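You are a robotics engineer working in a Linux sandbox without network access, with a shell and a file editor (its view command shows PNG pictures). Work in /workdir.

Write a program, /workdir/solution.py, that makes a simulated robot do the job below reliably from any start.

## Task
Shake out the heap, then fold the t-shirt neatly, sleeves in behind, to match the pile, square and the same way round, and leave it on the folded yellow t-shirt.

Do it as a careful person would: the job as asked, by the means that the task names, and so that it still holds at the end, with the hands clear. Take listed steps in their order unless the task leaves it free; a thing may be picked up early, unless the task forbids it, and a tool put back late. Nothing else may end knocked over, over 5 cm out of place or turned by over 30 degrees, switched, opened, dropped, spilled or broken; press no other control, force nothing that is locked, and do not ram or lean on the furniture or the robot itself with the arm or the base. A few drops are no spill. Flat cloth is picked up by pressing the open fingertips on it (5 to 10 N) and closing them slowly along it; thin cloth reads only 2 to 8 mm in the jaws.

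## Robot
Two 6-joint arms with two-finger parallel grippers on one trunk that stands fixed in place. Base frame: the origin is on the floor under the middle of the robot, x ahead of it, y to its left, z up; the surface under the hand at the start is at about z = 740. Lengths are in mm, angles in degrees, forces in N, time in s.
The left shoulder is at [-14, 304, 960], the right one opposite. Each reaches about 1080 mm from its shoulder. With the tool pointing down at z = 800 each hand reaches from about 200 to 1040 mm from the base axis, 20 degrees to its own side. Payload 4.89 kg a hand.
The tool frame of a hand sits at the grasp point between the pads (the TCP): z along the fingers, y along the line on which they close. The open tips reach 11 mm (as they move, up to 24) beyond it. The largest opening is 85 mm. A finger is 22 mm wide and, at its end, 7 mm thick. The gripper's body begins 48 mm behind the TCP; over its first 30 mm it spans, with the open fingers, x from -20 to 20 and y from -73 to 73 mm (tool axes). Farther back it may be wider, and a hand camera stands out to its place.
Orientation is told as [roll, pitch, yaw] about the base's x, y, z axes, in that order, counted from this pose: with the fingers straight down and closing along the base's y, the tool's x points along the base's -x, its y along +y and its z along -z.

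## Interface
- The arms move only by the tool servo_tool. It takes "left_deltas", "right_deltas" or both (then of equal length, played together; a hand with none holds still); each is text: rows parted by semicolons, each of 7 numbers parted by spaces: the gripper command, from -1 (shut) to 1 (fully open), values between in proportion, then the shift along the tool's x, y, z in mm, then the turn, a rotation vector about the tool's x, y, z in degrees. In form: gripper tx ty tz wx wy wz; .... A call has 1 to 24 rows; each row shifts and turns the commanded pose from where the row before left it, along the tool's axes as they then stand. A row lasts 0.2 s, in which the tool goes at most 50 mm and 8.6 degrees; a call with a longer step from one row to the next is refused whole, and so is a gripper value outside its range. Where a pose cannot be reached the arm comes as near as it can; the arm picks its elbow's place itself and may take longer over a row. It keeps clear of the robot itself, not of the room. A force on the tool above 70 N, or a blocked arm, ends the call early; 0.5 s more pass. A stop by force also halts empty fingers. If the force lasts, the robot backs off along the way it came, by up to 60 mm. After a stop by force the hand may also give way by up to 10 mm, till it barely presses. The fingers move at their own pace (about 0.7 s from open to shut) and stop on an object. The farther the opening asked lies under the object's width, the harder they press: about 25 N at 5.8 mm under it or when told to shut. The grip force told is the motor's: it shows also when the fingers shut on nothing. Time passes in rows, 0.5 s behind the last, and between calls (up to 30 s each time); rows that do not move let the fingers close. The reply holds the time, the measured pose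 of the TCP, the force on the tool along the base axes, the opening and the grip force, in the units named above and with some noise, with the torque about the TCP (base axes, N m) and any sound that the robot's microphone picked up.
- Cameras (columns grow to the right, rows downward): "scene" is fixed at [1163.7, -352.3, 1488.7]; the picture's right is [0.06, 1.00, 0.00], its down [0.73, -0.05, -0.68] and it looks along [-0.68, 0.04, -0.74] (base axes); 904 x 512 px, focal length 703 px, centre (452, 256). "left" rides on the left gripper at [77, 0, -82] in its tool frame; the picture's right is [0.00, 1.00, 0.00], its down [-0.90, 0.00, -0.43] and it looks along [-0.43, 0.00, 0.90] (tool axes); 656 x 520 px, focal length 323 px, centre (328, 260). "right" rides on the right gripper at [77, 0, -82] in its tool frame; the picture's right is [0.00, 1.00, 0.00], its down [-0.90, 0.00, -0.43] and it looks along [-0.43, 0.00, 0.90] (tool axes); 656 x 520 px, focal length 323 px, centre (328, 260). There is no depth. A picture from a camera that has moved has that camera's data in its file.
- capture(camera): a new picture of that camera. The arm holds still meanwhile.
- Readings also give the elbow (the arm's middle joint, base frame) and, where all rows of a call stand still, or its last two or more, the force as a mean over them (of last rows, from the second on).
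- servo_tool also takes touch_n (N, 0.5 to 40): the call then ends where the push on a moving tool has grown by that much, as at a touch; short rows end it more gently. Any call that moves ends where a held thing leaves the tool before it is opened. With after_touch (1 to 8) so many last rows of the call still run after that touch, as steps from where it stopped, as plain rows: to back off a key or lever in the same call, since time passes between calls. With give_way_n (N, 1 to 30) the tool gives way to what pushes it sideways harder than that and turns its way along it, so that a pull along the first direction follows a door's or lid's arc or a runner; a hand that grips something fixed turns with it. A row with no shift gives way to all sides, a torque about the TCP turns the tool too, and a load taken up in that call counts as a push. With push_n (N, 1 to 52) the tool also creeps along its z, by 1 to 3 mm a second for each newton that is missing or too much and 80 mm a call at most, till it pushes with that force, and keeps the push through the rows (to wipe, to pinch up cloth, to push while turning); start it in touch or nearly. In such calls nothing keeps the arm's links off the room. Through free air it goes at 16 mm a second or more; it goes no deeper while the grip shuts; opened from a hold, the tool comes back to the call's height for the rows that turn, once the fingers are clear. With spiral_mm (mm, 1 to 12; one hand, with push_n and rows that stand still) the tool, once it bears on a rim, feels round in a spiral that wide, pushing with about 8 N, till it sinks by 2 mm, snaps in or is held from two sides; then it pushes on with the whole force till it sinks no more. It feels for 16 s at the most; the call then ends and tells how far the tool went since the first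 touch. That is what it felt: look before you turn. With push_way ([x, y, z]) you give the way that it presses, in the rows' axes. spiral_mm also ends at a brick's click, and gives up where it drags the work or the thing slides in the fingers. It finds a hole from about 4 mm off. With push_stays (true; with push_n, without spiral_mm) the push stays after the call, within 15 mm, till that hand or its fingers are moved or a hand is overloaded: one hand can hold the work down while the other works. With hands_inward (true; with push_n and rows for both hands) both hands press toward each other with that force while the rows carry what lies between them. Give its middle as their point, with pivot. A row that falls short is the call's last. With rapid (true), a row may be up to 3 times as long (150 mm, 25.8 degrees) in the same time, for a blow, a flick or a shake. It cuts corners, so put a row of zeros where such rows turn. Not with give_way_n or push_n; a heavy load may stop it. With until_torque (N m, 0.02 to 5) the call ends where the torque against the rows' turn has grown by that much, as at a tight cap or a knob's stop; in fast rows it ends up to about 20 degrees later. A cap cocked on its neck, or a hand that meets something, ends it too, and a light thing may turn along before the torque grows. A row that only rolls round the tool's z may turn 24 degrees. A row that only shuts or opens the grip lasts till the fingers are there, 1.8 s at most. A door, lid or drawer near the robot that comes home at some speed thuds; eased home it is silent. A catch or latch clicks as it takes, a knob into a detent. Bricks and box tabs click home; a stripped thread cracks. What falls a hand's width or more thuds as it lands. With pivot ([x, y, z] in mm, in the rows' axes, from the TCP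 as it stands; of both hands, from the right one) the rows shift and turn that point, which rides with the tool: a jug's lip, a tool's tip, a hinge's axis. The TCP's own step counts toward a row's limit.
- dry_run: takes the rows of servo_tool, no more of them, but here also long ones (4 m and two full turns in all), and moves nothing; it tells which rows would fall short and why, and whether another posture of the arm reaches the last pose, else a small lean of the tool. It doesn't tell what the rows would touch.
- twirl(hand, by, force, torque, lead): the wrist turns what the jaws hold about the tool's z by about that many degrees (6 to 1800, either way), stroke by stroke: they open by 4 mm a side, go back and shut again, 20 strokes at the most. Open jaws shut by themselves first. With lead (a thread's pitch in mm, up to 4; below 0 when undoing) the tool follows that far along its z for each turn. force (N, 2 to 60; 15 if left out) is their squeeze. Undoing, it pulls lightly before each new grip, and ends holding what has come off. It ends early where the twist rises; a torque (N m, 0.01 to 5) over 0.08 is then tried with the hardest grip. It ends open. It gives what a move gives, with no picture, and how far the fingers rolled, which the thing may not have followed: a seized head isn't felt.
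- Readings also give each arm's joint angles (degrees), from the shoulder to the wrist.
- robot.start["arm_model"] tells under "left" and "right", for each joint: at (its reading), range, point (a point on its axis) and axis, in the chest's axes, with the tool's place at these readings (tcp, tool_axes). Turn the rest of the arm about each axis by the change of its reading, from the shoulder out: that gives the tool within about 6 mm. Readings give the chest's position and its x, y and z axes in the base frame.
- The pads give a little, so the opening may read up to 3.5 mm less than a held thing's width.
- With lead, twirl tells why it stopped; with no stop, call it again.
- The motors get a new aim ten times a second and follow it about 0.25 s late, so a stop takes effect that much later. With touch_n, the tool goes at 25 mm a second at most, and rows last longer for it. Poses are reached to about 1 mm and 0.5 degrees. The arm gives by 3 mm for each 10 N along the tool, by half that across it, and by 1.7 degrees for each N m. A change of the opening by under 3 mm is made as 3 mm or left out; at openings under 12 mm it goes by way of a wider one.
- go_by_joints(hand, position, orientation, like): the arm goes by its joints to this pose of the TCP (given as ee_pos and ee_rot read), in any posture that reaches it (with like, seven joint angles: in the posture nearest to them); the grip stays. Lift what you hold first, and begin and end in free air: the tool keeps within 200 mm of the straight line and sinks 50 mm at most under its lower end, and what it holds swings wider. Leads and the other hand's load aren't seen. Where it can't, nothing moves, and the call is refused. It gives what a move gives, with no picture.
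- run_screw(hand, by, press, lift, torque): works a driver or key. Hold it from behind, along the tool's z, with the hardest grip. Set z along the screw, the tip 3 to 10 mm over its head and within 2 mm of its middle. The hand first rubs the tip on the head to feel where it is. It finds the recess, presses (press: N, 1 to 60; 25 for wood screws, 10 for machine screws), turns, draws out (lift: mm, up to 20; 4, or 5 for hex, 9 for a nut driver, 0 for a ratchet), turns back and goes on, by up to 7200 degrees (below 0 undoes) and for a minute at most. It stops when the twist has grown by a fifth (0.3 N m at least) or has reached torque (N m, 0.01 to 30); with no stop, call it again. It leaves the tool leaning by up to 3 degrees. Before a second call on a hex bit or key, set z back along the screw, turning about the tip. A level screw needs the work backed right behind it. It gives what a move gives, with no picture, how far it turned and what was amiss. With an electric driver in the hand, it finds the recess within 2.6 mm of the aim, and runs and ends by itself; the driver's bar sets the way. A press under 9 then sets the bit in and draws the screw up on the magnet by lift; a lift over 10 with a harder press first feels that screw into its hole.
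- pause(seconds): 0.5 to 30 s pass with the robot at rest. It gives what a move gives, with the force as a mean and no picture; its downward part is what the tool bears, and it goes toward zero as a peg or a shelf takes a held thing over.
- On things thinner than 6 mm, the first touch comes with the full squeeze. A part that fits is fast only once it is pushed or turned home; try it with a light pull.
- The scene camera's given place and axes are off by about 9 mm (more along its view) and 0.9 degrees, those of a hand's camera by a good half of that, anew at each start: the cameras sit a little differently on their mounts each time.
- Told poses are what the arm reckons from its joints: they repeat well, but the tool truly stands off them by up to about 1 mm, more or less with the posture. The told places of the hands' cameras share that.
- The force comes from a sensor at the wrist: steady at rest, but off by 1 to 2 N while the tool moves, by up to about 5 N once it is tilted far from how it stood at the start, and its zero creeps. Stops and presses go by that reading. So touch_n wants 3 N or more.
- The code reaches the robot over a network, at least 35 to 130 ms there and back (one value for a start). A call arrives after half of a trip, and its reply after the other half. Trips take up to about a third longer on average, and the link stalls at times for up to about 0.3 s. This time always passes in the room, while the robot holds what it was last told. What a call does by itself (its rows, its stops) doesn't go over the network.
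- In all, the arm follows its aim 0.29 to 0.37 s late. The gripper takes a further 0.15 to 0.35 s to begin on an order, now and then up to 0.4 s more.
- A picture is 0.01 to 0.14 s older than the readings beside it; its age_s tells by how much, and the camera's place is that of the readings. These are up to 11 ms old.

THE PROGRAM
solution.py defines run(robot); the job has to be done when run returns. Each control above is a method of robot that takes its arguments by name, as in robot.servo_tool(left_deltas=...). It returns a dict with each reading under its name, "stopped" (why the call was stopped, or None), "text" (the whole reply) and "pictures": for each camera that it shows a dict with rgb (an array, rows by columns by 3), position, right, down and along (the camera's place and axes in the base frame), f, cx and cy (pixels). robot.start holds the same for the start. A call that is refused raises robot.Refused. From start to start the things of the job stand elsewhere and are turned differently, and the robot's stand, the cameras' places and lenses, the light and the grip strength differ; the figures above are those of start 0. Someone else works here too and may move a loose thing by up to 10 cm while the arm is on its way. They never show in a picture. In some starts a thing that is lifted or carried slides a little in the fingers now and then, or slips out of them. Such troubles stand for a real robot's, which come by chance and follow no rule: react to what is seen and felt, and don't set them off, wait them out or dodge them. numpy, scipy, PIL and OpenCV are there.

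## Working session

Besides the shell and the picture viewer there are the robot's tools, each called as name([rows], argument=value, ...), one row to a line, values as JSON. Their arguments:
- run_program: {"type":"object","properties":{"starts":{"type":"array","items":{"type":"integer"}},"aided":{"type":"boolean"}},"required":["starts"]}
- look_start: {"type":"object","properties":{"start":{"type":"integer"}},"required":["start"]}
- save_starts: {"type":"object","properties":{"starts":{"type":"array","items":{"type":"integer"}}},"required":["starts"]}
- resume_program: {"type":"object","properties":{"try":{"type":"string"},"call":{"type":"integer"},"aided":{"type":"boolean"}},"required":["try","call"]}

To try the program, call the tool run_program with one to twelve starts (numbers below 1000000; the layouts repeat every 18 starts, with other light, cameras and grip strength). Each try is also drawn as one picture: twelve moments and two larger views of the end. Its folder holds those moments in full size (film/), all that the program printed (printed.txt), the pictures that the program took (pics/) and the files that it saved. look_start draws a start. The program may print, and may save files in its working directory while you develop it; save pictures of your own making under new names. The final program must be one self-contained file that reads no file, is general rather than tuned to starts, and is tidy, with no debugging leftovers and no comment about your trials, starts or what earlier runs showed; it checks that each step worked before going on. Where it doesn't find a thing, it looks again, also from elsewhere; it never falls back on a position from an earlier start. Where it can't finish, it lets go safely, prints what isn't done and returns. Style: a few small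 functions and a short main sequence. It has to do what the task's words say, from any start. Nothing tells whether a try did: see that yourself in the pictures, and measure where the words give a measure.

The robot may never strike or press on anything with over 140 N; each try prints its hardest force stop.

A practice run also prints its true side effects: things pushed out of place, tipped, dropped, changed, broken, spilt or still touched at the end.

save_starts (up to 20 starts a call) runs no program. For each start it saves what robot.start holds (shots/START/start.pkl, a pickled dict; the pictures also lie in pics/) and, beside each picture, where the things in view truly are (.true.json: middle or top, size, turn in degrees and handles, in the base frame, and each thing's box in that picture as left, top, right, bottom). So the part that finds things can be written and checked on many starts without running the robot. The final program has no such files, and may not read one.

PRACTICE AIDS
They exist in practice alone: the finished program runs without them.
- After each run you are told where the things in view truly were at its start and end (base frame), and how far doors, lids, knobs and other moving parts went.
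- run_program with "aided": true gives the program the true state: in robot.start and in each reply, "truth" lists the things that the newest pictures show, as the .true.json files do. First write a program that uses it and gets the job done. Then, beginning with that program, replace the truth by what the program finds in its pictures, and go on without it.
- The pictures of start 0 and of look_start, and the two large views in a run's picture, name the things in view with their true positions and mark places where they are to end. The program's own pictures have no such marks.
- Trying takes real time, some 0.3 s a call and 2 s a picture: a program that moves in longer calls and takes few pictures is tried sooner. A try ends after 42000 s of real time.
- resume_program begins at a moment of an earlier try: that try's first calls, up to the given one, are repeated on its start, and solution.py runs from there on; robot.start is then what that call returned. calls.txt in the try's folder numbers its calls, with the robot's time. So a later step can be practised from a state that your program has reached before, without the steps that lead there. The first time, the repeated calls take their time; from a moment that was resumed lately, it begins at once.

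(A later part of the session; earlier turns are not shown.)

```bash
cd /workdir; cat src/b_shirt.py src/c_look.py
```

```text
# ---------------------------------------------------------------- the shirt's cut
# Half of its outline when flat: u across from the middle, v up from the hem; each edge has a name.
CUT = [((0, 0), "hem"), ((155, 0), "side"), ((159, 256), "sleeve"), ((195, 245), "sleeve"), ((243, 325), "arm"),
       ((132, 386), "top"), ((52, 425), "top"), ((30, 415), "top"), ((0, 411), None)]
HALF_BODY, LENGTH = 158.0, 425.0


def cut_samples(spacing=8.0):
    """Points along the flat outline, with their outward normals and the names of their edges."""
    points, normals, names = [], [], []
    for (start, name), (end, _) in zip(CUT, CUT[1:]):
        edge = np.subtract(end, start)
        count = int(round(np.linalg.norm(edge) / spacing))
        for side in (-1, 1):
            points += [(start + edge * (k + 0.5) / count) * (side, 1) for k in range(count)]
            normals += [unit([edge[1] * side, -edge[0]])] * count
            names += [name] * count
    return np.array(points), np.array(normals), np.array(names)


CUT_POINTS, CUT_NORMALS, CUT_NAMES = cut_samples()
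CUT_WEIGHTS = np.array([{"sleeve": 0.4, "arm": 0.6, "top": 1.5}.get(name, 1.0) for name in CUT_NAMES])
CUT_POLYGON = np.array([p for p, _ in CUT] + [(-u, v) for (u, v), _ in CUT[-2:0:-1]], float)
CUT_MIDDLE = np.array([0.0, 220.0])


class Shirt:
    """The cloth on the map, with the flat cut laid over it where their edges agree best;
    room tells where the fingers may go, and collar the way in which the collar is expected, if any."""

    def __init__(self, mask, printed, room, collar):
        self.mask, self.printed, self.edge, self.collar = mask, printed & mask, outline(mask), collar
        self.area, self.middle = area(mask), middle_of(mask)
        self.depth = cv2.GaussianBlur(distance_from(mask) - distance_from(~mask), (0, 0), 1.5)
        self.slope = np.gradient(self.depth, CELL)
        self.grippable = MAP_POINTS[mask & room] if (mask & room).any() else MAP_POINTS[mask]
        self.pose = max((self.refine(pose) for pose in self.guesses()), key=self.merit)
        self.shape = self.own(self.edge)
        self.neckline = self.shape[(abs(self.shape[:, 0]) < 72) & (self.shape[:, 1] > CUT_MIDDLE[1])]

    @property
    def up(self):
        return way(self.pose[2] + 90)

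    def place(self, points, pose=None):
        """From the cut's coordinates to the map."""
        pose = self.pose if pose is None else pose
        return (np.asarray(points, float) - CUT_MIDDLE) @ turn_z(pose[2])[:2, :2].T + pose[:2]

    def own(self, points):
        """From the map to the cut's coordinates."""
        return (np.asarray(points, float) - self.pose[:2]) @ turn_z(self.pose[2])[:2, :2] + CUT_MIDDLE

    def guesses(self, coarse=3, reach=55):
        """The few poses of the cut that match a coarse map best."""
        size = CELL * coarse
        cells = cv2.blur(self.mask.astype(np.float32), (coarse, coarse))[::coarse, ::coarse]
        kernel = np.zeros((2 * reach + 1,) * 2, np.float32)
        for sign in (-1, 1):
            spots = np.round((CUT_POINTS - CUT_MIDDLE + sign * 7 * CUT_NORMALS) / size).astype(int) + reach
            np.add.at(kernel, tuple(spots.T), -sign * CUT_WEIGHTS)
        inside = np.round((CUT_POLYGON - CUT_MIDDLE) / size + reach).astype(np.int32)[:, ::-1]
        kernel = cv2.GaussianBlur(kernel, (0, 0), 0.9) + cv2.fillPoly(np.zeros_like(kernel), [inside], 0.025)
        found = []
        for angle in range(0, 360, 5):
            turned = cv2.warpAffine(kernel, cv2.getRotationMatrix2D((reach, reach), angle, 1.0), kernel.shape)
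            _, score, _, (col, row) = cv2.minMaxLoc(cv2.filter2D(cells, -1, turned, borderType=cv2.BORDER_CONSTANT))
            found.append((score, (*from_cells([row * coarse, col * coarse]), angle)))
        peaks = [f for k, f in enumerate(found) if f[0] >= max(found[k - 1][0], found[(k + 1) % len(found)][0])]
        return [np.array(pose, float) for _, pose in sorted(peaks, reverse=True)[:5]]

    def misfit(self, pose):
        """Per sample of the cut: how far it lies outside the cloth's edge, and whether that edge runs its way."""
        gap, sx, sy = (values_at(field, self.place(CUT_POINTS, pose)) for field in (self.depth, *self.slope))
        normals = CUT_NORMALS @ turn_z(pose[2])[:2, :2].T
        return gap, sx * normals[:, 0] + sy * normals[:, 1] > 0.7 * np.hypot(sx, sy)

    def refine(self, pose):
        gap, parallel = self.misfit(pose)
        weights = CUT_WEIGHTS * (parallel & (abs(gap) < 25))
        return least_squares(lambda p: np.r_[weights * self.misfit(p)[0], 0.05 * (p - pose)], pose,
                             loss="cauchy", f_scale=5.0, max_nfev=12).x

    def merit(self, pose):
        """Without its neckline the body is nearly square; the expected way of the collar then decides."""
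        gap, parallel = self.misfit(pose)
        stray = area(self.mask & ~fill(self.place(CUT_POLYGON, pose)))
        turned = 0 if self.collar is None or self.shows("top", pose=pose) >= 0.6 else 1 - way(pose[2] + 90) @ self.collar
        return (CUT_WEIGHTS * parallel * np.exp(-(gap / 9) ** 2)).sum() - stray / 1000 - 25 * turned

    def follow(self, now):
        """Shift the cut till its neckline lies on the edge of the cloth as it is now."""
        self.pose[:2] += least_squares(lambda shift: values_at(now.depth, self.place(self.neckline) + shift), (0.0, 0.0),
                                       loss="soft_l1", f_scale=3.0).x

    def shows(self, name, within=11.0, pose=None):
        """The share of this edge of the cut that is an edge of the cloth, on the worse side."""
        gap, parallel = self.misfit(self.pose if pose is None else pose)
        agrees = parallel & (abs(gap) < within)
        return min(agrees[(CUT_NAMES == name) & (CUT_POINTS[:, 0] * side > 0)].mean() for side in (-1, 1))

    def shows_hem(self):
        hem, side = self.shows("hem", 16), self.shows("side", 16)
        return self.area > 85000 and side >= 0.3 and (hem >= 0.4 or side >= 0.6 and self.shows("top") < 0.3)

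    def shows_neck(self):
        return self.area > 115000 or self.area > 68000 and self.shows("top") >= (0.6 if self.area > 82000 else 0.8)

    def shows_front(self):
        """While the hem lies open, a turned-over collar may show a little of the print on the back."""
        return area(self.printed) > (250 if self.shows_hem() else 30)

    def lies_flat(self):
        length, width = np.ptp(extent(self.shape, 1, (-25, 25))), np.ptp(extent(self.shape, 0, (130, 220)))
        return self.area > 118000 and self.shows("top", 14) >= 0.5 and length > LENGTH - 42 and width > 2 * HALF_BODY - 25

    def farthest(self, point):
        return self.edge[np.argmax(np.linalg.norm(self.edge - point, axis=1))]

    def corner_near(self, point, outward):
        """The point of the outline, about here, that sticks out most this way."""
        beyond = np.maximum(np.linalg.norm(self.edge - point, axis=1) - 45, 0)
        return self.edge[np.argmax(self.edge @ outward - 2 * beyond)]

    def inward(self, tip):
        return unit(middle_of(self.mask & (np.linalg.norm(MAP_POINTS - tip, axis=-1) < 35)) - tip)

    def hem_corners(self):
        return [self.corner_near(p, unit(p - self.place((0, HALF_BODY)))) for p in self.place([(-HALF_BODY, 0), (HALF_BODY, 0)])]

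    def sleeve_tips(self):
        return [self.corner_near(self.place((side * 225, 320)), side * way(self.pose[2])) for side in (-1, 1)]


# ---------------------------------------------------------------- looking around
FAST = 100.0
RIM = 5.0  # the table's rounded edge
PARK = (np.array([-130.0, 200.0, 260.0]), tool(-10, 25), OPEN)
SEARCH = [(220, 300), (220, 450), (380, 200), (250, -100)]


def look_down(a, centre, height, yaw=None):
    """A picture by the right hand from straight above this place, with the left hand out of the way."""
    yaw = yaw or np.copysign(90.0, a.yaw("right"))
    spot, rotation = np.asarray(centre) + 62 * way(yaw), tool(yaw, -11)
    while not a.reaches("right", at(spot, height), rotation):
        spot, height = spot - 3 * unit(spot - a.base("right")[:2]), max(height - 10, 320)
    rise = {h: (a.pos(h) + UP * max(0, 110 - a.pos(h)[2]),) for h in HANDS}
    goal = {"right": (at(spot, height), rotation, OPEN), "left": PARK, "step": FAST}
    if a.go(rise, goal, step=50):
        a.must(goal)
    return a.look()


def feel(a, xy, start, lowest):
    """The height at which the right hand's fingertips touch something here."""
    rotation = a.pose("right", at(xy, start + 40), a.yaw("right"))[1]
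    behind = 6 * np.hypot(*rotation[2, :2]) * UP - tip_reach(SHUT) * rotation[:, 2]
    a.must({"right": (at(xy, start + 60) + behind, rotation, SHUT), "step": FAST}, {"right": (at(xy, start) + behind,), "step": 30})
    if not a.go({"right": (at(xy, lowest) + behind,)}, step=5, touch_n=4):
        raise Trouble("the fingers felt no surface")
    level = (a.pos("right") - behind)[2]
    a.must({"right": (at(xy, start + 60) + behind, None, OPEN)})
    return level


def table_edge(view, angles, offsets, blur):
    """The line beyond which the view turns light: the length of it that shows, its normal's heading, its distance."""
    shade = np.log(cv2.GaussianBlur(view.rgb.min(-1).astype(np.float32), (0, 0), 1.0) + 10)
    along, found = np.arange(-700, 700, 10.0), []
    for angle in angles:
        grid = offsets[:, None, None] * way(angle) + along[:, None] * way(angle + 90)
        near, far = (view.sample(shade, grid + side * blur * way(angle), 0, np.nan) for side in (-1, 1))
        length = 10 * np.clip(np.nan_to_num(far - near) / 0.3, -1, 1).sum(1)
        found.append((length.max(), angle, offsets[length.argmax()]))
    return max(found)


def set_frame(a, angle, offset):
    corner = a.origin + a.axes @ at((offset + RIM) * way(angle), 0)
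    a.axes = a.axes @ turn_z(angle)
    a.origin = a.axes @ (corner @ a.axes * (1, 0, 1))


def centre_lens(a, centre):
    """Two pictures from one place, half a turn apart, show how far the camera is off on its mount."""
    views = [look_down(a, centre, 420, yaw) for yaw in (-90, 90)]
    near = np.linalg.norm(MAP_POINTS - centre, axis=-1) < 200
    parts = [blobs(colour_maps(view, 20)[0] & near, 3000) for view in views]
    if all(parts):
        error = (middle_of(parts[1][0]) - middle_of(parts[0][0])) / 2
        if np.linalg.norm(error) < 20:
            a.lens_shift = a.lens_shift - at(error, 0) @ views[1].axes


def find_table(a):
    """Lay the frame along the table's near edge and on its top."""
    for yaw in (0, -45, 45):
        a.must({"right": (at(a.pos("right"), max(a.pos("right")[2], 340)), tool(yaw))})
        length, angle, offset = table_edge(a.look(), np.arange(-80, 80, 1.0), np.arange(300, 800, 4.0), 6)
        if length > 200:
            break
    else:
        raise Trouble("the table's edge is not in view")
    set_frame(a, angle, offset)
    parts = blobs(colour_maps(a.look(), 20)[0], 3000)
    centre_lens(a, min(map(middle_of, parts), key=lambda p: abs(p[1]), default=np.array([220.0, 0.0])))
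    view = a.look()
    cloth, _, board = colour_maps(view)
    bare = MAP_POINTS[(distance_from(cloth | board) > 70) & (MAP_POINTS[..., 0] > 150)]
    set_frame(a, *table_edge(view, np.arange(-3, 3, 0.1), np.arange(-30, 30, 1.0), 1)[1:])
    a.origin = a.origin + UP * feel(a, bare[np.argmin(np.linalg.norm(bare - (300, 0), axis=1))], 30, -30)


def see_pile(a, places, top):
    """The folded cloth on the green board; its collar lies opposite the print."""
    places = [np.array(place, float) for place in places]
    for _ in range(len(places) + 3):
        view = look_down(a, places[0], 400, -90)
        cloth, printed, board = colour_maps(view, top - 10)
        parts = [part for part in blobs(cloth, 8000) if area(board & (distance_from(part) < 20)) > 1500]
        if not parts:
            places = places[1:] + places[:1]
        elif np.linalg.norm(middle_of(parts[0]) - places[0]) > 30:
            places.insert(0, middle_of(parts[0]))
        else:
            printed &= parts[0]
            pile = Stack(parts[0], printed, middle_of(parts[0]) - middle_of(printed) if printed.any() else (1, 0))
            pile.top, pile.creased = top, crease_map(view, top - 10)
            return pile
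    raise Trouble("the pile is not in view")


def level_lens(a, pile, top):
    """Two pictures of the pile, a known way apart, show how far the camera is off along its view."""
    views = [look_down(a, pile.place((0, v)), 400, -90) for v in (-70, 70)]
    first, second = (colour_maps(view, top - 10)[0] & (distance_from(pile.mask) < 12) for view in views)
    moved = (views[1].origin - views[0].origin)[:2]
    error = (middle_of(second) - middle_of(first)) @ moved / (moved @ moved) * (views[1].origin[2] - top)
    if abs(error) < 20:
        a.lens_shift = a.lens_shift + error * UP @ views[1].axes


def find_pile(a):
    pile = see_pile(a, SEARCH, 50)
    top = feel(a, pile.centre, 110, 0)
    level_lens(a, pile, top)
    return see_pile(a, [pile.centre, *SEARCH], top)


def see_shirt(a, pile, centre=(300, -25), height=480, collar=None):
    """The cloth that lies on the table beside the pile."""
    for place, z in ((centre, height), ((200, 100), 480), ((400, -150), 480)):
        cloth, printed, _ = colour_maps(look_down(a, place, z))
        parts = blobs(cloth & beside(pile), 3000)
        if parts:
            return Shirt(parts[0], printed, (MAP_POINTS[..., 0] >= 18) & (distance_from(pile.mask) > 60), collar)
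    raise Trouble("the t-shirt is not on the table")


def beside(pile):
    """The map without the pile and what it hides."""
    return (distance_from(pile.mask) > 16) & (MAP_POINTS[..., 1] < pile.centre[1] - 70)
```

```bash
cd /workdir; cat src/d_spread.py dev/hook.py dev/v1.py; cat dev/t10.py; cat dev/sum.sh; dev/sum.sh 028 | tail -80
```

```text
# ---------------------------------------------------------------- handling cloth
YAW_RANGE = (-125.0, 115.0)
LOW = 35.0   # the height at which cloth is trailed and let go
EMPTY = 0.6  # jaws that read less hold nothing


def grip(a, hand, xy, along):
    """The tool's rotation for a pinch whose ridge runs along this heading, as far as the arm allows."""
    point = at(xy, 20)
    if hand == "right":
        options = [y for y in wrap(along, 180) + np.array([-180, 0, 180]) if YAW_RANGE[0] <= y <= YAW_RANGE[1]]
        return a.pose(hand, point, min(options, key=lambda y: abs(y + 15)))[1]
    toward = a.toward(hand, point)
    yaw = toward + np.clip(wrap(along - toward, 180), -15, 15 if xy[1] > 60 or not a.wide else 0)
    return tool(yaw, next((t for t in np.arange(a.lean(hand, point), 54, 2) if a.reaches(hand, point, tool(yaw, t))), 54))


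def corner_pick(a, hand, shirt, tip, bite):
    """Where and how to pinch this corner of the cloth."""
    inward, spots = shirt.inward(tip), shirt.grippable
    spot = spots[np.argmin(np.linalg.norm(spots - tip - bite * inward, axis=1) + 2 * np.maximum(values_at(shirt.depth, spots), -6))]
    return spot, grip(a, hand, spot, heading(inward))


def tips_at(xy, z, rotation, opening=SHUT):
    """The pose with the fingertips' middle over this place and their lowest corner at this height."""
    return at(xy, z + 11 * abs(rotation[2, 0]) + opening / 2 * abs(rotation[2, 1])) - tip_reach(opening) * rotation[:, 2], rotation


def carry_at(a, hand, xy, z, yaw=None):
    return tips_at(xy, z, a.pose(hand, at(xy, z + 20), yaw)[1])


def pinch(a, picks, opening=45.0, level=0.0, least=1.0):
    """Press the open fingertips on the cloth and shut them; picks maps a hand to its place and rotation."""
    def pose(hand, z):
        return tips_at(picks[hand][0], z, picks[hand][1], opening)
    a.must({**{h: (*pose(h, level + 70), opening) for h in picks}, "step": FAST},
           {**{h: pose(h, level + 13) for h in picks}, "step": 30})
    for hand in picks:
        a.go({hand: pose(hand, level - 18)}, step=5, touch_n=5)
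    press = {h: (a.pos(h) - UP * (1 + 0.35 * opening * abs(picks[h][1][2, 1])),) for h in picks}
    a.go(press, {h: (None, None, SHUT) for h in picks})
    if min(map(a.width, picks)) < least:
        release(a, *picks)
        raise Missed("the fingers caught too little cloth")


def check_hold(a, *hands):
    if min(map(a.width, hands)) < EMPTY:
        raise Trouble("the cloth slipped out of a hand")


def release(a, *hands, opening=50.0):
    a.go({h: (None, None, opening) for h in hands})
    a.go({h: (a.pos(h) - 25 * a.rot(h)[:, 2] + UP * 50,) for h in hands})


def let_go(a):
    """Lower what the hands hold onto the table."""
    held = [h for h in HANDS if a.opening[h] < 15]
    if held:
        inward = np.array([max(0, 130 - min(a.pos(h)[0] for h in held)), 0, 0])
        a.go({h: a.pose(h, a.pos(h) + inward, a.yaw(h)) for h in held})
        a.go({h: (at(a.pos(h), min(a.pos(h)[2], 100)),) for h in held})
        release(a, *held)


def until_gripped(step, *arguments):
    """Do a step that looks and then pinches, with a deeper bite each time that the pinch comes up empty."""
    for deeper in (0, 7, 14):
        try:
            return step(*arguments, deeper)
        except Missed:
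            continue
    raise Trouble("the fingers got no hold of the cloth")


# ---------------------------------------------------------------- spreading the shirt
LONG_LINE = -28.0  # the heading from the left hand to the right one while they are far apart


def shake_out(a, pick, level=0.0):
    """Hang the shirt from one point, shake it, and trail it over the table to where the left hand reaches."""
    foot, head = np.array([435.0, -265.0]), np.array([125.0, 160.0])
    pinch(a, {"right": pick}, level=level)
    here, yaw = a.pos("right"), a.yaw("right")
    top = a.pose("right", at(foot, 640), yaw)[1]
    a.must({"right": (here + UP * 40,), "step": 25},
           {"right": a.pose("right", at(0.6 * here[:2] + 0.4 * foot, 400), yaw), "step": 70}, {"right": (at(foot, 570), top), "step": 70},
           *[{"right": (at(foot, z),), "step": 140} for z in (520, 640, 520, 640)], {"right": (at(foot, 525),), "step": 50})
    check_hold(a, "right")
    a.must({"right": a.pose("right", at(head - 25 * unit(head - foot), LOW + 5), yaw), "step": 70},
           {"right": (at(head, LOW),), "step": 25})
    release(a, "right")
    return head


def drag(a, pick, goal):
    pinch(a, {"right": pick})
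    a.must({"right": (at(pick[0] + 8 * unit(goal - pick[0]), LOW),), "step": 12},
           {"right": a.pose("right", at(goal, LOW), a.yaw("right")), "step": 35})
    release(a, "right")


def by_hand(tips):
    """Two corners, the left hand's first."""
    return sorted(tips, key=lambda p: p @ way(-35))


def left_can_take(a, picks):
    spot, rotation = picks["left"]
    return (spot[1] > -195 and a.reaches("left", at(spot, 20), rotation)
            and a.can(*[{h: tips_at(xy, z, r) for h, (xy, r) in picks.items()} for z in (70, -8)]))


def take_two(a, pile, shirt, tips, bite):
    """Pinch two corners; the right hand first draws the nearer one to where the left hand reaches."""
    for _ in range(3):
        tips = by_hand(tips)
        picks = {h: corner_pick(a, h, shirt, tip, bite) for h, tip in zip(HANDS, tips)}
        if left_can_take(a, picks):
            pinch(a, picks)
            return Hold(a)
        spot = picks["left"][0]
        y = np.clip(spot[1] - 0.3 * max(spot[0] - 100, 0), -120, 150)
        goal = np.array([np.interp(y, (-120, 150), (50, 135)), y])
        span, middle = np.linalg.norm(tips[1] - tips[0]), shirt.middle
        drag(a, corner_pick(a, "right", shirt, tips[0], bite), goal)
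        shirt = see_shirt(a, pile)
        first = goal + tips[0] - spot
        second = first + unit(tips[1] - first) * min(span, np.linalg.norm(tips[1] - first))
        tips = [shirt.corner_near(new, unit(old - middle)) for new, old in zip((first, second), tips)]
    raise Trouble("the left hand does not reach the t-shirt")


class Hold:
    """Both hands hold the cloth; a stop is given by the left hand's place and the line to the right one."""

    def __init__(self, a):
        gap = a.pos("right") - a.pos("left")
        self.a, self.line, self.span = a, heading(gap), np.linalg.norm(gap)
        self.twist = a.yaw("right") - self.line

    def stop(self, xy, z, line, span=None, **more):
        far = at(xy + way(line) * (span or self.span), z)
        return {"left": self.a.pose("left", at(xy, z)),
                "right": self.a.pose("right", far, np.clip(line + self.twist, *YAW_RANGE)), **more}

    def stretch_and_shake(self, xy, z, line, most):
        a, self.span = self.a, min(self.span, most - 50)
        a.must({**{h: (a.pos(h) + UP * 40,) for h in HANDS}, "step": 25},
               self.stop((a.pos("left")[:2] + xy) / 2, z / 2 + 60, (self.line + line) / 2, step=60), self.stop(xy, z, line, step=60))
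        a.go(self.stop(xy, z, line, most), step=8, touch_n=3.0)
        self.line, self.span = line, np.linalg.norm(a.pos("right") - a.pos("left")) - 8
        a.must(*[self.stop(xy, z + dz, line, self.span - 10, step=140) for dz in (80, -20, 80)], self.stop(xy, z, line, step=40))
        check_hold(a, *HANDS)

    def lay(self, start, end, z):
        """Lower the hanging cloth along a slope, so that it trails flat behind the hands."""
        a, line, end = self.a, self.line, np.array(end, float)
        starts = [np.add(start, (shift, shift / 2)) for shift in (0, 12, 24, 36)]
        start = next((xy for xy in starts if a.can(self.stop(xy, z, line))), starts[0])
        run = end - start - 20 * unit(end - start)
        drop = min(z - LOW - 6, 0.9 * np.linalg.norm(run))
        a.must(self.stop(start, z, line, step=30), {"rows": 4},
               *[self.stop(start + run * k, z - drop * k, line, rows=2, step=140) for k in (1 / 3, 2 / 3, 1)],
               self.stop(end, LOW, line))
        release(a, *HANDS)
        return end


def lay_by_corners(a, pile, shirt, tips, bite):
    """Stretch the shirt between two corners and lay it down; gives the left hand's last place."""
    hold = take_two(a, pile, shirt, tips, bite)
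    hold.stretch_and_shake(np.array([25.0, 40.0]), 430, LONG_LINE, 545)
    return hold.lay((-10, -80), (92, np.clip(MAP_POINTS[pile.mask][:, 1].min() - 75, 160, 195)), 355)


def lay_by_hem(a, pile, shirt, tips, bite):
    """Hang the shirt from its hem and lay it down with the collar to the left; gives the left hand's last place."""
    hold = take_two(a, pile, shirt, tips, bite + 6)
    hold.stretch_and_shake(np.array([100.0, 190.0]), 470, -8, 318)
    return hold.lay((114, 290), (64, -160), 425)


def worth_laying(shirt, tips):
    """Laid from these corners, would the shirt open out further or come to lie on its front?"""
    left, right = by_hand(tips)
    on_front = (way(heading(right - left) + 90) @ shirt.up > 0) != shirt.shows_front()
    return on_front or not shirt.shows_hem() and shirt.area < 115000


def spread(a, pile, rounds=20):
    """Shake the shirt from ever better corners until its hem shows and it can be laid flat on its front."""
    anchor, shakes, bite, collar = None, 0, 13.0, None
    for _ in range(rounds):
        a.wide, shirt = True, see_shirt(a, pile, collar=collar)
        if anchor is not None and shirt.lies_flat() and shirt.up[1] > 0.95 and not shirt.shows_front():
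            return shirt
        tips = shirt.hem_corners() if shirt.shows_hem() else shirt.sleeve_tips() if shirt.shows_neck() else None
        tail = by_hand(tips)[1] if tips else shirt.farthest(shirt.middle if anchor is None else anchor)
        head = tail if anchor is None else shirt.corner_near(anchor, unit(anchor - tail))
        ready = worth_laying(shirt, tips) if tips else shakes and np.linalg.norm(tail - head) > 470 - 15 * shakes
        try:
            if ready and shirt.shows_hem():
                anchor, shakes, collar = lay_by_hem(a, pile, shirt, tips, bite), 0, None
            elif ready:
                anchor, shakes, collar = lay_by_corners(a, pile, shirt, tips or [head, tail], bite), 0, way(LONG_LINE + 90)
            else:
                anchor, shakes, collar = shake_out(a, corner_pick(a, "right", shirt, tail, bite)), shakes + 1, None
            bite = 13.0
        except Missed:
            bite += 6.0
        except Trouble:
            let_go(a)
            anchor, shakes, collar = None, 0, None
    raise Trouble("the t-shirt did not come to lie flat")


# ---- development only
import pickle, time, sys, traceback
LOG = open('log.txt', 'w', buffering=1)
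def log(*x): print(*x, file=LOG)
np.set_printoptions(precision=1, suppress=True, linewidth=200)
T0 = time.time(); S = dict(n=0, rec=None, file=None, a=None, truth=None)
class Late(BaseException): pass
def callers():
    f, out = sys._getframe(2), []
    while f: out.append(f.f_code.co_name); f = f.f_back
    return out
def say(a, tag):
    log('%-14s #%d t=%.1f wall=%.0f' % (tag, a.robot.n, a.state['clock'], time.time() - T0), *['| %s %s F%s w%.1f' % (h[0], np.round(a.pos(h)), np.array(a.state[h + '_contact_force']) @ a.axes, a.width(h)) for h in HANDS])
def truth(a):
    for t in S['truth'] or []:
        if 'printed' in t['name']:
            log('      TRUE hem', np.round(a.local(t['own_corners'][:2])).tolist(), 'slv', np.round(a.local(t['own_corners'][2:])).tolist(), 'neck', np.round(a.local(t['neck'])).tolist(), 'open', t['lies_open'], 'top', round(t['top_z'] - a.origin[2]))
            p = [p for p in S['truth'] if p['name'] == 'yellow pile']
            if p and np.linalg.norm(np.subtract(p[0]['top'], t['centre'])[:2]) < 160:
                th = wrap(p[0]['yaw'] + 135, 180) - 45; own = lambda q: np.round((np.array(q) - p[0]['top']) @ turn_z(th)).astype(int).tolist()
                log('      ONPILE hem', own(t['own_corners'][:2]), 'slv', own(t['own_corners'][2:]), 'neck', own(t['neck']), 'corners', own(t['corners']), 'thick', t['top_z'] - p[0]['top'][2])
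def dump(): pickle.dump(S['rec'], open(S['file'], 'wb'))
def mark(marks=(), lines=()):
    if S['rec']: S['rec']['marks'] += list(marks); S['rec']['lines'] += list(lines); dump()
def peek(a, tag):
    r = a.robot.capture(camera='scene'); say(a, tag); truth(a); cv2.imwrite('s%03d_%s.jpg' % (a.state['clock'], tag), r['pictures']['scene']['rgb'][..., ::-1])
class Spy:
    def __init__(s, robot): s.r = robot; s.start = robot.start; s.Refused = robot.Refused; s.n = 0; s.t = robot.start['clock']
    def __getattr__(s, name):
        def call(**kw):
            s.n += 1; r = getattr(s.r, name)(**kw)
            if name == 'capture': S['truth'] = r.get('truth'); return r
            if name == 'dry_run':
                if 'fall short' in r['text']: log('   #%d DRY' % s.n, r['text'][:300])
                return r
            extra = [l for l in r.get('text', '').split('\n') if not l.startswith(('clock', 'left_', 'right_', 'left joints', 'right joints', 'chest', 'picture')) and l.strip()]
            rows = max([len(v.split(';')) for k, v in kw.items() if k.endswith('deltas')] + [0])
            if (r.get('stopped') or extra or r['clock'] - s.t > rows * 0.2 + 2.5) and 'changed by as much' not in str(r.get('stopped')):
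                log('   #%d' % s.n, name, callers()[1:4], 'rows', rows, 'took %.1f' % (r['clock'] - s.t), 'STOP' if r.get('stopped') else '', ' / '.join(extra)[:300] or r.get('stopped') or '')
            s.t = r.get('clock', s.t); return r
        return call
def wrapf(owner, name, before=None, after=None):
    get, put = (owner.__getitem__, owner.__setitem__) if isinstance(owner, dict) else (lambda n: getattr(owner, n), lambda n, f: setattr(owner, n, f))
    inner = get(name)
    def hooked(*x, **k):
        if before: before(*x, **k)
        r = inner(*x, **k)
        if after: after(r, *x, **k)
        return r
    put(name, hooked)
def _look(view, a):
    name = next(n for n in callers() if n not in ('hooked', 'look_down', 'see_shirt', 'see_again', 'see_folded', '<listcomp>', 'see_pile'))
    S['n'] += 1; S['file'] = 'k%03d_%02d_%s.pkl' % (a.state['clock'], S['n'], name.replace('_', '-'))
    S['rec'] = {'marks': [], 'lines': [], 'view': (view.rgb, view.origin, view.axes, view.f, view.centre), 'frame': (a.origin, a.axes), 'truth': S['truth'], 'pos': {h: a.pos(h) for h in HANDS}, 'rot': {h: a.rot(h) for h in HANDS}, 'clock': a.state['clock'], 'call': a.robot.n, 'lens': a.lens_shift}
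    dump(); say(a, 'look ' + name); truth(a)
def _shirt(s, a, *x, **k):
    if 'spread' in callers() or 'fold' == callers()[1]:
        log('SHIRT A%.0f hem%.1f side%.1f top%.2f' % (s.area / 1000, s.shows('hem'), s.shows('side'), s.shows('top')), 'UP%d' % area(s.printed) * bool(s.printed.any()), 'HEM' * bool(s.shows_hem()), 'NECK' * bool(s.shows_neck()), 'FLAT' * bool(s.lies_flat()))
        if s.area > 70000: mark(lines=[s.place(np.r_[CUT_POLYGON, CUT_POLYGON[:1]])])
        if 'spread' in callers() and a.state['clock'] > S['deadline'] and not s.lies_flat() and not s.shows_hem(): raise Late
def _stack(_, s, *x):
    log('STACK', callers()[1:4], s.centre, round(heading(s.ahead), 1), s.size, 'out %.0f' % s.sticks_out(), 'print', area(s.printed), s.own(middle_of(s.printed)) if s.printed.any() else '', 'W', *[extent(s.edge, 0, (v - 5, v + 5)).round().astype(int) for v in np.linspace(-1, 1, 5) * (s.size[1] / 2 - 30) - 8])
    mark(lines=[s.place(np.array([(1, 1), (1, -1), (-1, -1), (-1, 1), (1, 1)]) * s.size / 2)])
def _trouble(self, *x): Exception.__init__(self, *x); log('TROUBLE', type(self).__name__, *x, [n for n in callers() if n != 'hooked'][:4]); say(S['a'], 'trouble')
def _must(_, a, *stops, **k):
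    if {'put_on_pile', 'lay_on_pile'} & set(callers()[1:3]) and callers()[1] not in ('pinch', 'leave'):
        if k.get('step') in (35, 149): peek(a, {35: 'above', 149: 'landed'}[k['step']])
        elif len(stops) == 2 and 'lay_on_pile' in callers()[1:3] and 'leave' not in callers(): peek(a, 'rest')
    if 'leave' in callers()[1:3] and 'right' in stops[0] and len(stops) == 2: peek(a, 'out')
def _neat(ok, a, pile, packet):
    log('FLAWS', ok); peek(a, 'done')
    for d in ((70, -70), (-70, 70)): look_down(a, pile.centre + d, 380, -90)
    extra(a, pile)
def extra(a, pile): pass
G = globals(); Trouble.__init__ = _trouble
wrapf(Arms, '__init__', after=lambda _, a, r: S.update(a=a)); wrapf(Arms, 'look', after=_look); wrapf(Arms, 'go', after=_must); wrapf(Stack, '__init__', after=_stack)
wrapf(G, 'see_shirt', after=_shirt); wrapf(G, 'flaws', after=_neat)
wrapf(G, 'pinch', lambda a, picks, *x, **k: mark([p[0] for p in picks.values()]), lambda _, a, *x, **k: say(a, 'pinched'))
wrapf(G, 'fold_over', lambda a, edge, goal, *x: mark([edge, goal]))
wrapf(G, 'see_again', after=lambda now, a, pile, flat: (log('pose', flat.pose, 'widths', [extent(flat.own(now.edge), 0, (v - 5, v + 5)).round().tolist() for v in (30, 110, 190, 300, 380)]), mark(lines=[flat.place([(s * 90, -20), (s * 90, 450)]) for s in (-1, 1)])))
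wrapf(G, 'feel', after=lambda z, a, *x: log('felt', x, z))
wrapf(G, 'find_pile', after=lambda _, a: log('FRAME', heading(a.axes[:, 0]), a.origin @ a.axes, 'lens', a.lens_shift))
wrapf(Hold, 'stretch_and_shake', after=lambda _, h, *x: say(h.a, 'taut %.0f' % h.span)); wrapf(Hold, 'lay', lambda h, *x: log('lay', x))
KEYS = {(1164, -352): 0, (1032, -130): 1, (741, 300): 2, (1006, -540): 3, (1053, -514): 4, (789, 331): 5, (1158, -554): 6, (931, 207): 7, (836, -784): 8, (725, -909): 9, (1143, -616): 10, (1272, -522): 11, (1213, -544): 12, (1180, -9): 13, (1224, -219): 14, (962, 271): 15, (1060, -595): 16, (1493, -104): 17}
def lane(robot):
    p = robot.start['pictures']['scene']['position']
    return min(KEYS.items(), key=lambda k: abs(k[0][0] - p[0]) + abs(k[0][1] - p[1]))[1]
def setup(robot): pass
_run = run
def run(robot):
    S['deadline'] = robot.start['clock'] + 290
    try:
        setup(robot); _run(Spy(robot))
    except BaseException as e:
        log(traceback.format_exc()); print('EXC', repr(e)[:150])
def prepat(a, pile):
    look_down(a, pile.centre, 400, -90)
wrapf(G, 'pat', prepat)
def setup(robot):
    global ATTEMPTS, HEM_PINCH
    ATTEMPTS = 1; S['deadline'] = 380
    HEM_PINCH = [72, 90][int(abs(robot.start['pictures']['scene']['position'][0])) % 2]; log('VARIANT', HEM_PINCH)
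import glob,pickle,re,sys,numpy as np
__name__='x'; exec(open('/workdir/dev/big.py').read()); exec(''.join(open(f).read() for f in sorted(glob.glob('/workdir/src/*.py'))))
def st(f,z):
    v,d=load(f); c,p,b=colour_maps(v,z); part=[q for q in blobs(c,8000) if area(b&(distance_from(q)<20))>1000][0]; p&=part
    return Stack(part,p,(1,0)),v,d
ims=[]
for r in sys.argv[2:]:
    fs=sorted(glob.glob(r+'/k*lies-neatly.pkl'))
    if not fs: continue
    pile,v0,_=st(sorted(glob.glob(r+'/k*find-pile.pkl'))[-1],41); now,v,d=st(fs[-1],60)
    pr=colour_maps(v,80)[1]&now.mask
    P=pile.own(MAP_POINTS[colour_maps(v0,50)[1]&pile.mask]); Q=pile.own(MAP_POINTS[pr]) if pr.any() else np.zeros((2,2))
    shade=v.sample(np.log(cv2.GaussianBlur(v.rgb[...,0].astype(np.float32),(0,0),2.0)+5),MAP_POINTS,80)
    g=np.hypot(*np.gradient(shade,CELL))*100
    own=now.own(MAP_POINTS); tip=pile.place(Q[Q[:,1].argmax()]); neck=tip+90*pile.ahead
    reg=(distance_from(~now.mask)>22)&(distance_from(pr)>13)&(np.linalg.norm(MAP_POINTS-neck,axis=-1)>70)&~((abs(own[...,0]-now.own(middle_of(pr) if pr.any() else now.centre)[0])<16)&(own[...,1]<-40))
    e=pile.own(now.edge)
    print('%-12s'%r[5:],'size',now.size.round(),'lims',e.min(0).round(),e.max(0).round(),'out %2.0f'%now.sticks_out(),'pile tip %3.0f'%P[:,1].max(),'tip %3.0f u %3.0f area %4.0f'%(Q[:,1].max(),Q[:,0].mean(),area(pr)),'g',[int(area(reg&(g>t))) for t in (1.0,1.4,2)])
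    im=v.sample(v.rgb,MAP_POINTS,80)[...,::-1].astype(np.uint8).copy(); im[~reg]=im[~reg]*0.8; im[reg&(g>1.0)]=(255,0,0); im[reg&(g>1.4)]=(0,0,255)
    c=to_cells(pile.centre).astype(int); im=cv2.resize(im[c[0]-75:c[0]+75,c[1]-70:c[1]+70][::-1,::-1],None,fx=1.8,fy=1.8); ims.append(label(im,fs[-1]))
cv2.imwrite(sys.argv[1],tile(ims,7))
#!/bin/bash
for d in $(ls -dv runs/$1_start*); do echo "== $d $(grep VARIANT $d/log.txt)"; grep "TROUBLE\|WOULD\|^   #" $d/log.txt | grep -v "rows [12] took" | cut -c1-230; (grep "STACK.*fold_in_half" $d/log.txt | tail -1; grep "STACK.*\(see_packet\|flaws\)" $d/log.txt) | sed "s/STACK .*'\]//"; grep -A2 "^landed\|^look prepat\|^done" $d/log.txt | grep ONPILE | sed 's/.*neck/   neck/'; done
 [179.8   8.9] -85.4 [174.4 243.1] out 4 print 1744.0 [  3.4 -45.1] W [-88  87] [-87  87] [-87  88] [-88  88] [-60  91]
 [183.3 355.8] 6.1 [200.5 234.8] out 13 print 1448.0 [  5.8 -41.4] W [-87  81] [-93  92] [-100  100] [-109  105] [-97 107]
   neck [132, -35, -40] corners [[0, 86, 9], [13, -100, 9], [131, -114, -32], [105, 97, -8]] thick 82.0
   neck [102, -30, 1] corners [[-113, 70, 22], [-112, -80, 20], [91, -108, 0], [97, 68, 13]] thick 36.0
   neck [102, -30, 1] corners [[-115, 69, 20], [-112, -80, 21], [91, -109, -1], [96, 67, 13]] thick 34.0
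== runs/028_start19 VARIANT 72
TROUBLE Trouble it is creased ['attempt', 'keep_trying', 'run', 'run']
 [158.   4.] 90.0 [172. 432.] out 12 print 0.0  W [-85  71] [-84  84] [-87  86] [-82  80] [-82  75]
 [161.6  13.3] -97.2 [172.  236.2] out 6 print 1792.0 [  1.6 -49.7] W [-88  91] [-88  89] [-85  85] [-82  83] [-82  69]
 [214.8 370.4] 10.1 [197.8 228.9] out 9 print 1452.0 [  1.1 -44.6] W [-92  85] [-95  92] [-98  99] [-105  100] [-103  104]
   neck [114, -12, -22] corners [[-36, 83, 19], [-29, -77, 52], [117, -105, -16], [105, 84, -11]] thick 84.0
   neck [101, -7, 1] corners [[-110, 73, 16], [-109, -85, 19], [93, -111, 0], [83, 88, 8]] thick 37.0
   neck [101, -7, 1] corners [[-110, 73, 15], [-106, -87, 8], [93, -113, -3], [83, 89, 8]] thick 36.0
== runs/028_start20 VARIANT 72
 [156.6   0.4] 91.1 [179.8 429. ] out 7 print 0.0  W [-82  70] [-84  87] [-91  91] [-89  87] [-81  82]
 [157.1  10.9] -91.7 [180.1 238.7] out 10 print 1876.0 [  4.8 -39.1] W [-99  95] [-91  92] [-90  91] [-85  87] [-84  76]
 [233.  381.6] 4.8 [200.9 244.1] out 6 print 1548.0 [  5.1 -43.4] W [-96  88] [-95  96] [-100  101] [-106  103] [-104  106]
   neck [100, 3, 1] corners [[-123, 79, 27], [-111, -93, 16], [95, -111, -8], [82, 98, 9]] thick 40.0
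   neck [101, 2, 1] corners [[-126, 77, 24], [-110, -95, 15], [95, -111, -9], [81, 98, 8]] thick 35.0
== runs/028_start21 VARIANT 90
TROUBLE Missed the fingers caught too little cloth ['pinch', 'take_two', 'lay_by_hem', 'spread']
TROUBLE Trouble it is creased ['attempt', 'keep_trying', 'run', 'run']
 [160.1  -1.9] 90.3 [172.1 432.2] out 4 print 0.0  W [-80  70] [-83  81] [-87  88] [-86  86] [-81  83]
 [166.6  15.4] -99.5 [182.8 234.5] out 3 print 1532.0 [  3.3 -50.2] W [-92  94] [-93  91] [-92  90] [-91  92] [-86  87]
 [211.9 377.6] -10.6 [206.1 231.7] out 6 print 1544.0 [  6.2 -50.6] W [-90  87] [-99  95] [-103  103] [-107  105] [-98 104]
   neck [101, -1, 1] corners [[-103, -83, 8], [95, -96, 7], [96, 83, 14], [-109, 79, 16]] thick 35.0
   neck [102, -2, 1] corners [[-103, -85, 6], [97, -99, 5], [96, 83, 16], [-111, 79, 12]] thick 32.0
== runs/028_start22 VARIANT 90
TROUBLE Trouble it is creased ['attempt', 'keep_trying', 'run', 'run']
 [159.2 -11.8] 90.5 [170.5 440.5] out 3 print 0.0  W [-80  72] [-81  80] [-87  86] [-82  85] [-73  75]
 [156.4  10.3] -94.0 [175.5 228.4] out 8 print 1808.0 [ -1.5 -49.4] W [-90  95] [-88  90] [-87  86] [-83  87] [-83  67]
 [203.4 354. ] 8.7 [190.6 229.1] out 7 print 1536.0 [ -1.6 -54.6] W [-90  86] [-92  92] [-95  95] [-98  99] [-100  101]
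   neck [128, 13, -26] corners [[-12, 86, 19], [7, -95, 35], [135, -88, -26], [115, 96, -13]] thick 85.0
   neck [97, 14, 1] corners [[-113, 75, 10], [-99, -89, 9], [102, -89, 15], [83, 95, 17]] thick 38.0
   neck [98, 14, 1] corners [[-114, 76, 7], [-98, -92, 8], [99, -94, 9], [82, 96, 17]] thick 31.0
== runs/028_start23 VARIANT 72
TROUBLE Trouble it is creased ['attempt', 'keep_trying', 'run', 'run']
 [156.7 -17.4] 91.3 [176.  429.4] out 9 print 0.0  W [-79  73] [-82  85] [-89  88] [-83  85] [-78  80]
 [158.1  21. ] -91.5 [177.  231.8] out 7 print 1512.0 [  1.8 -51.4] W [-93  91] [-90  90] [-88  87] [-84  86] [-79  62]
 [214.4 378.1] 20.5 [195.8 229.7] out 9 print 1520.0 [  9.1 -47.3] W [-89  90] [-92  93] [-97  98] [-103  103] [-105  106]
   neck [107, -11, 1] corners [[-106, 76, 20], [-103, -92, 17], [90, -113, -6], [73, 96, 1]] thick 42.0
   neck [107, -11, 1] corners [[-108, 76, 16], [-104, -95, 13], [90, -116, -9], [72, 98, -1]] thick 33.0
== runs/028_start24 VARIANT 90
 [158.9   5.7] 91.9 [173.  427.8] out 8 print 0.0  W [-86  63] [-81  82] [-87  87] [-84  82] [-79  79]
 [164.4  13.9] -93.9 [171.5 241.5] out 9 print 1628.0 [ -1.3 -47.2] W [-94  87] [-92  86] [-84  85] [-82  79] [-80  71]
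 [233.1 403.1] -25.5 [199.8 233.4] out 10 print 1372.0 [  6.  -45.2] W [-90  90] [-97  91] [-100  100] [-108  104] [-99 105]
   neck [100, -8, 1] corners [[-107, -87, 16], [80, -118, -15], [96, 82, 13], [-115, 77, 17]] thick 37.0
   neck [99, -10, 1] corners [[-107, -87, 16], [81, -119, -17], [95, 82, 11], [-115, 77, 16]] thick 34.0
== runs/028_start25 VARIANT 72
 [158.7  -1.7] 90.8 [180.9 428.8] out 11 print 0.0  W [-91  76] [-85  89] [-92  91] [-88  89] [-83  84]
 [162.   9.] -90.0 [184. 242.] out 8 print 1832.0 [  2.4 -39. ] W [-99  93] [-94  91] [-92  91] [-88  91] [-83  73]
 [227.9 378.1] -10.5 [193.5 236.6] out 6 print 1592.0 [  2.1 -43.6] W [-94  87] [-95  94] [-97  97] [-101  100] [-101  102]
   neck [142, 12, -43] corners [[-12, -80, 31], [154, -81, -44], [134, 97, -35], [-8, 74, 25]] thick 88.0
   neck [101, 12, 1] corners [[-105, -95, 4], [108, -90, 3], [86, 99, 9], [-123, 78, 18]] thick 35.0
   neck [101, 12, 1] corners [[-106, -97, 3], [108, -91, 0], [86, 102, 10], [-124, 77, 16]] thick 31.0
== runs/028_start26 VARIANT 72
== runs/028_start27 VARIANT 90
TROUBLE Trouble the cloth slipped out of a hand ['check_hold', 'stretch_and_shake', 'lay_by_corners', 'spread']
TROUBLE Trouble it is too large, it overhangs the pile ['attempt', 'keep_trying', 'run', 'run']
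 [157.  -16.2] 90.3 [169.9 431.7] out 8 print 0.0  W [-80  67] [-82  81] [-85  85] [-84  85] [-82  83]
 [162.4   8. ] -94.0 [173.9 253. ] out 5 print 1948.0 [ -0.4 -37.6] W [-90  88] [-89  87] [-86  87] [-82  83] [-84  77]
 [185.5 395.6] -6.7 [195.2 250. ] out 11 print 1504.0 [ -1.2 -41.7] W [-87  79] [-92  90] [-98  98] [-105   99] [-106  106]
   neck [156, 2, -34] corners [[5, -90, 15], [138, -111, -39], [146, 80, -37], [-10, 80, 6]] thick 87.0
   neck [108, 6, 7] corners [[-108, -85, 20], [95, -117, -2], [98, 88, 10], [-125, 70, 20]] thick 39.0
   neck [107, 7, 7] corners [[-125, 69, 18], [-107, -87, 10], [94, -117, -3], [96, 88, 9]] thick 35.0
== runs/028_start28 VARIANT 90
 [156.1  -0.1] 89.5 [176.  431.9] out 9 print 0.0  W [-80  69] [-82  86] [-89  89] [-86  86] [-73  78]
 [162.2  13.1] -89.4 [172.1 241.9] out 7 print 1352.0 [  8.4 -47.4] W [-93  92] [-88  91] [-86  86] [-77  79] [-85  70]
 [209.3 381.4] 15.2 [202.3 230.7] out 7 print 1460.0 [  5.2 -49.8] W [-95  84] [-97  95] [-101  101] [-105  103] [-106  102]
   neck [99, -9, 1] corners [[-109, 77, 9], [-111, -89, 7], [83, -120, -20], [96, 73, 17]] thick 35.0
   neck [98, -10, 1] corners [[-110, 76, 9], [-110, -90, 7], [83, -119, -22], [96, 73, 18]] thick 31.0
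== runs/028_start29 VARIANT 90
   #145 servo_tool ['hooked', 'must', 'pinch'] rows 6 took 3.8  
TROUBLE Trouble its collar is out of place ['attempt', 'keep_trying', 'run', 'run']
 [157.1  -1. ] 90.3 [173.8 433.6] out 6 print 0.0  W [-74  69] [-78  81] [-87  86] [-85  87] [-82  82]
 [168.3  18.2] -95.5 [169.9 240.8] out 7 print 1920.0 [  7.3 -48.1] W [-91  91] [-86  86] [-85  85] [-84  84] [-79  76]
 [234.1 380. ] 3.3 [195.7 231.8] out 6 print 1620.0 [ 11.1 -48.7] W [-90  84] [-93  93] [-98  98] [-104  100] [-99  98]
   neck [113, -35, -12] corners [[-41, 79, 21], [-39, -78, 62], [100, -112, -15], [118, 64, -2]] thick 84.0
   neck [96, -33, 5] corners [[-111, 74, 13], [-113, -89, 8], [90, -109, 1], [95, 67, 16]] thick 38.0
   neck [95, -32, 4] corners [[-111, 74, 13], [-113, -89, 7], [92, -111, -1], [95, 69, 13]] thick 33.0
```

```bash
cd /workdir; cp -r src /tmp/src028; cat dev/big.py | head -40; ls runs/028_start19 runs/024_start4 | head -120; cat dev/done.py; cat dev/sub.py
```

```text
#!/usr/bin/env python3
# big.py out cols scale pkl... : ortho pictures with a 50 mm grid (x up, y left)
import sys, pickle, numpy as np, cv2
exec(open('/workdir/dev/core.py').read())
def load(f):
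    d=pickle.load(open(f,'rb')); return View(*d['view']), d
def ortho(v,s=1.0,xr=(-30,600),yr=(-360,260),z=4,grid=True):
    X,Y=np.meshgrid(np.arange(xr[1],xr[0],-1/s),np.arange(yr[1],yr[0],-1/s),indexing='ij')
    px=v.project(np.dstack([X,Y,np.full(X.shape,z)])).astype(np.float32); im=cv2.remap(v.rgb,px[...,0],px[...,1],cv2.INTER_CUBIC)[...,::-1].copy()
    if grid:
        for x in range(-1000,1000,50):
            for y in range(-1000,1000,50):
                c=(int((yr[1]-y)*s),int((xr[1]-x)*s)); cv2.circle(im,c,1,(255,0,0),-1)
            if x%100==0:
                cv2.putText(im,str(x),(0,int((xr[1]-x)*s)),0,.35,(200,0,0),1); cv2.putText(im,str(x),(int((yr[1]-x)*s),im.shape[0]-3),0,.35,(200,0,0),1)
    return im
def tile(ims,cols):
    H=max(i.shape[0] for i in ims); ims=[np.pad(i,((0,H-i.shape[0]),(0,0),(0,0))) for i in ims]
    rows=[np.hstack(ims[i:i+cols]) for i in range(0,len(ims),cols)]; W=max(r.shape[1] for r in rows)
    return np.vstack([np.pad(r,((0,0),(0,W-r.shape[1]),(0,0))) for r in rows])
def label(im,f):
    lab=f.split('/'); lab=lab[-2].replace('_start',':')+' '+lab[-1][1:-4]
    cv2.putText(im,lab,(3,12),0,.4,(0,0,0),3); cv2.putText(im,lab,(3,12),0,.4,(255,255,255),1); return im
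if __name__=='__main__':
    cv2.imwrite(sys.argv[1],tile([label(ortho(load(f)[0],float(sys.argv[3])),f) for f in sys.argv[4:]],int(sys.argv[2])))
runs/024_start4:
calls.txt
film
film.png
k001_01_find-table.pkl
k001_02_find-table.pkl
k004_03_centre-lens.pkl
k008_04_centre-lens.pkl
k008_05_find-table.pkl
k018_06_find-pile.pkl
k020_07_find-pile.pkl
k029_08_level-lens.pkl
k031_09_level-lens.pkl
k033_10_find-pile.pkl
k035_11_spread.pkl
k056_12_spread.pkl
k086_13_spread.pkl
k104_14_spread.pkl
k123_15_spread.pkl
k152_16_spread.pkl
k171_17_spread.pkl
k200_18_spread.pkl
k228_19_spread.pkl
k245_20_take-two.pkl
k276_21_spread.pkl
k306_22_spread.pkl
k308_23_fold.pkl
k310_24_fold-flap.pkl
k324_25_fold-flap.pkl
k337_26_fold-flap.pkl
k350_27_fold-flap.pkl
k363_28_slide-nearer.pkl
k380_29_fold-in-half.pkl
k401_30_attempt.pkl
k403_31_see-packet.pkl
k442_32_flaws.pkl
k444_33_-neat.pkl
k445_34_-neat.pkl
log.txt
pics
printed.txt
s428_above.jpg
s430_landed.jpg
s432_rest.jpg
s435_leftout.jpg
s442_done.jpg
solution.py

runs/028_start19:
calls.txt
film
film.png
k001_01_find-table.pkl
k001_02_find-table.pkl
k004_03_centre-lens.pkl
k007_04_centre-lens.pkl
k007_05_find-table.pkl
k017_06_find-pile.pkl
k019_07_find-pile.pkl
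k029_08_level-lens.pkl
k030_09_level-lens.pkl
k032_10_find-pile.pkl
k034_11_spread.pkl
k057_12_spread.pkl
k075_13_spread.pkl
k100_14_spread.pkl
k128_15_spread.pkl
k159_16_spread.pkl
k160_17_fold.pkl
k161_18_fold-flap.pkl
k174_19_fold-flap.pkl
k187_20_fold-flap.pkl
k201_21_fold-flap.pkl
k214_22_slide-nearer.pkl
k225_23_slide-nearer.pkl
k242_24_fold-in-half.pkl
k262_25_attempt.pkl
k264_26_see-packet.pkl
k300_27_prepat.pkl
k322_28_flaws.pkl
k323_29_-neat.pkl
k325_30_-neat.pkl
log.txt
pics
printed.txt
s286_above.jpg
s288_landed.jpg
s290_rest.jpg
s297_out.jpg
s322_done.jpg
solution.py
#!/usr/bin/env python3
# done.py out cols pkl... : the pile from above with its true outline
__name__='x'; exec(open('/workdir/dev/big.py').read())
import glob,os
ims=[]
for f in sys.argv[3:]:
    v,d=load(f); o,ax=d['frame']; T={t['name']:t for t in d['truth'] or []}; p=T['yellow pile']; c=((np.array(p['top'])-o)@ax)[:2]; th=wrap(p['yaw']+135,180)
    h,sc=165,1.35; im=ortho(v,sc,(c[0]-h,c[0]+h),(c[1]-h,c[1]+h),60,False); px=lambda p:(np.stack([c[1]+h-p[...,1],c[0]+h-p[...,0]],-1)*sc).round().astype(np.int32)
    cv2.polylines(im,[px(c+np.array([(114.5,94.5),(114.5,-94.5),(-114.5,-94.5),(-114.5,94.5)])@np.array([way(th),way(th+90)]))],True,(255,0,0),1)
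    ims.append(label(im[:445,:445].copy(),f))
cv2.imwrite(sys.argv[1],tile(ims,int(sys.argv[2])))
def sub(p,*pairs):
    s=open(p).read()
    for a,b in pairs:
        assert s.count(a)==1,(p,a,s.count(a)); s=s.replace(a,b)
    open(p,'w').write(s)
```

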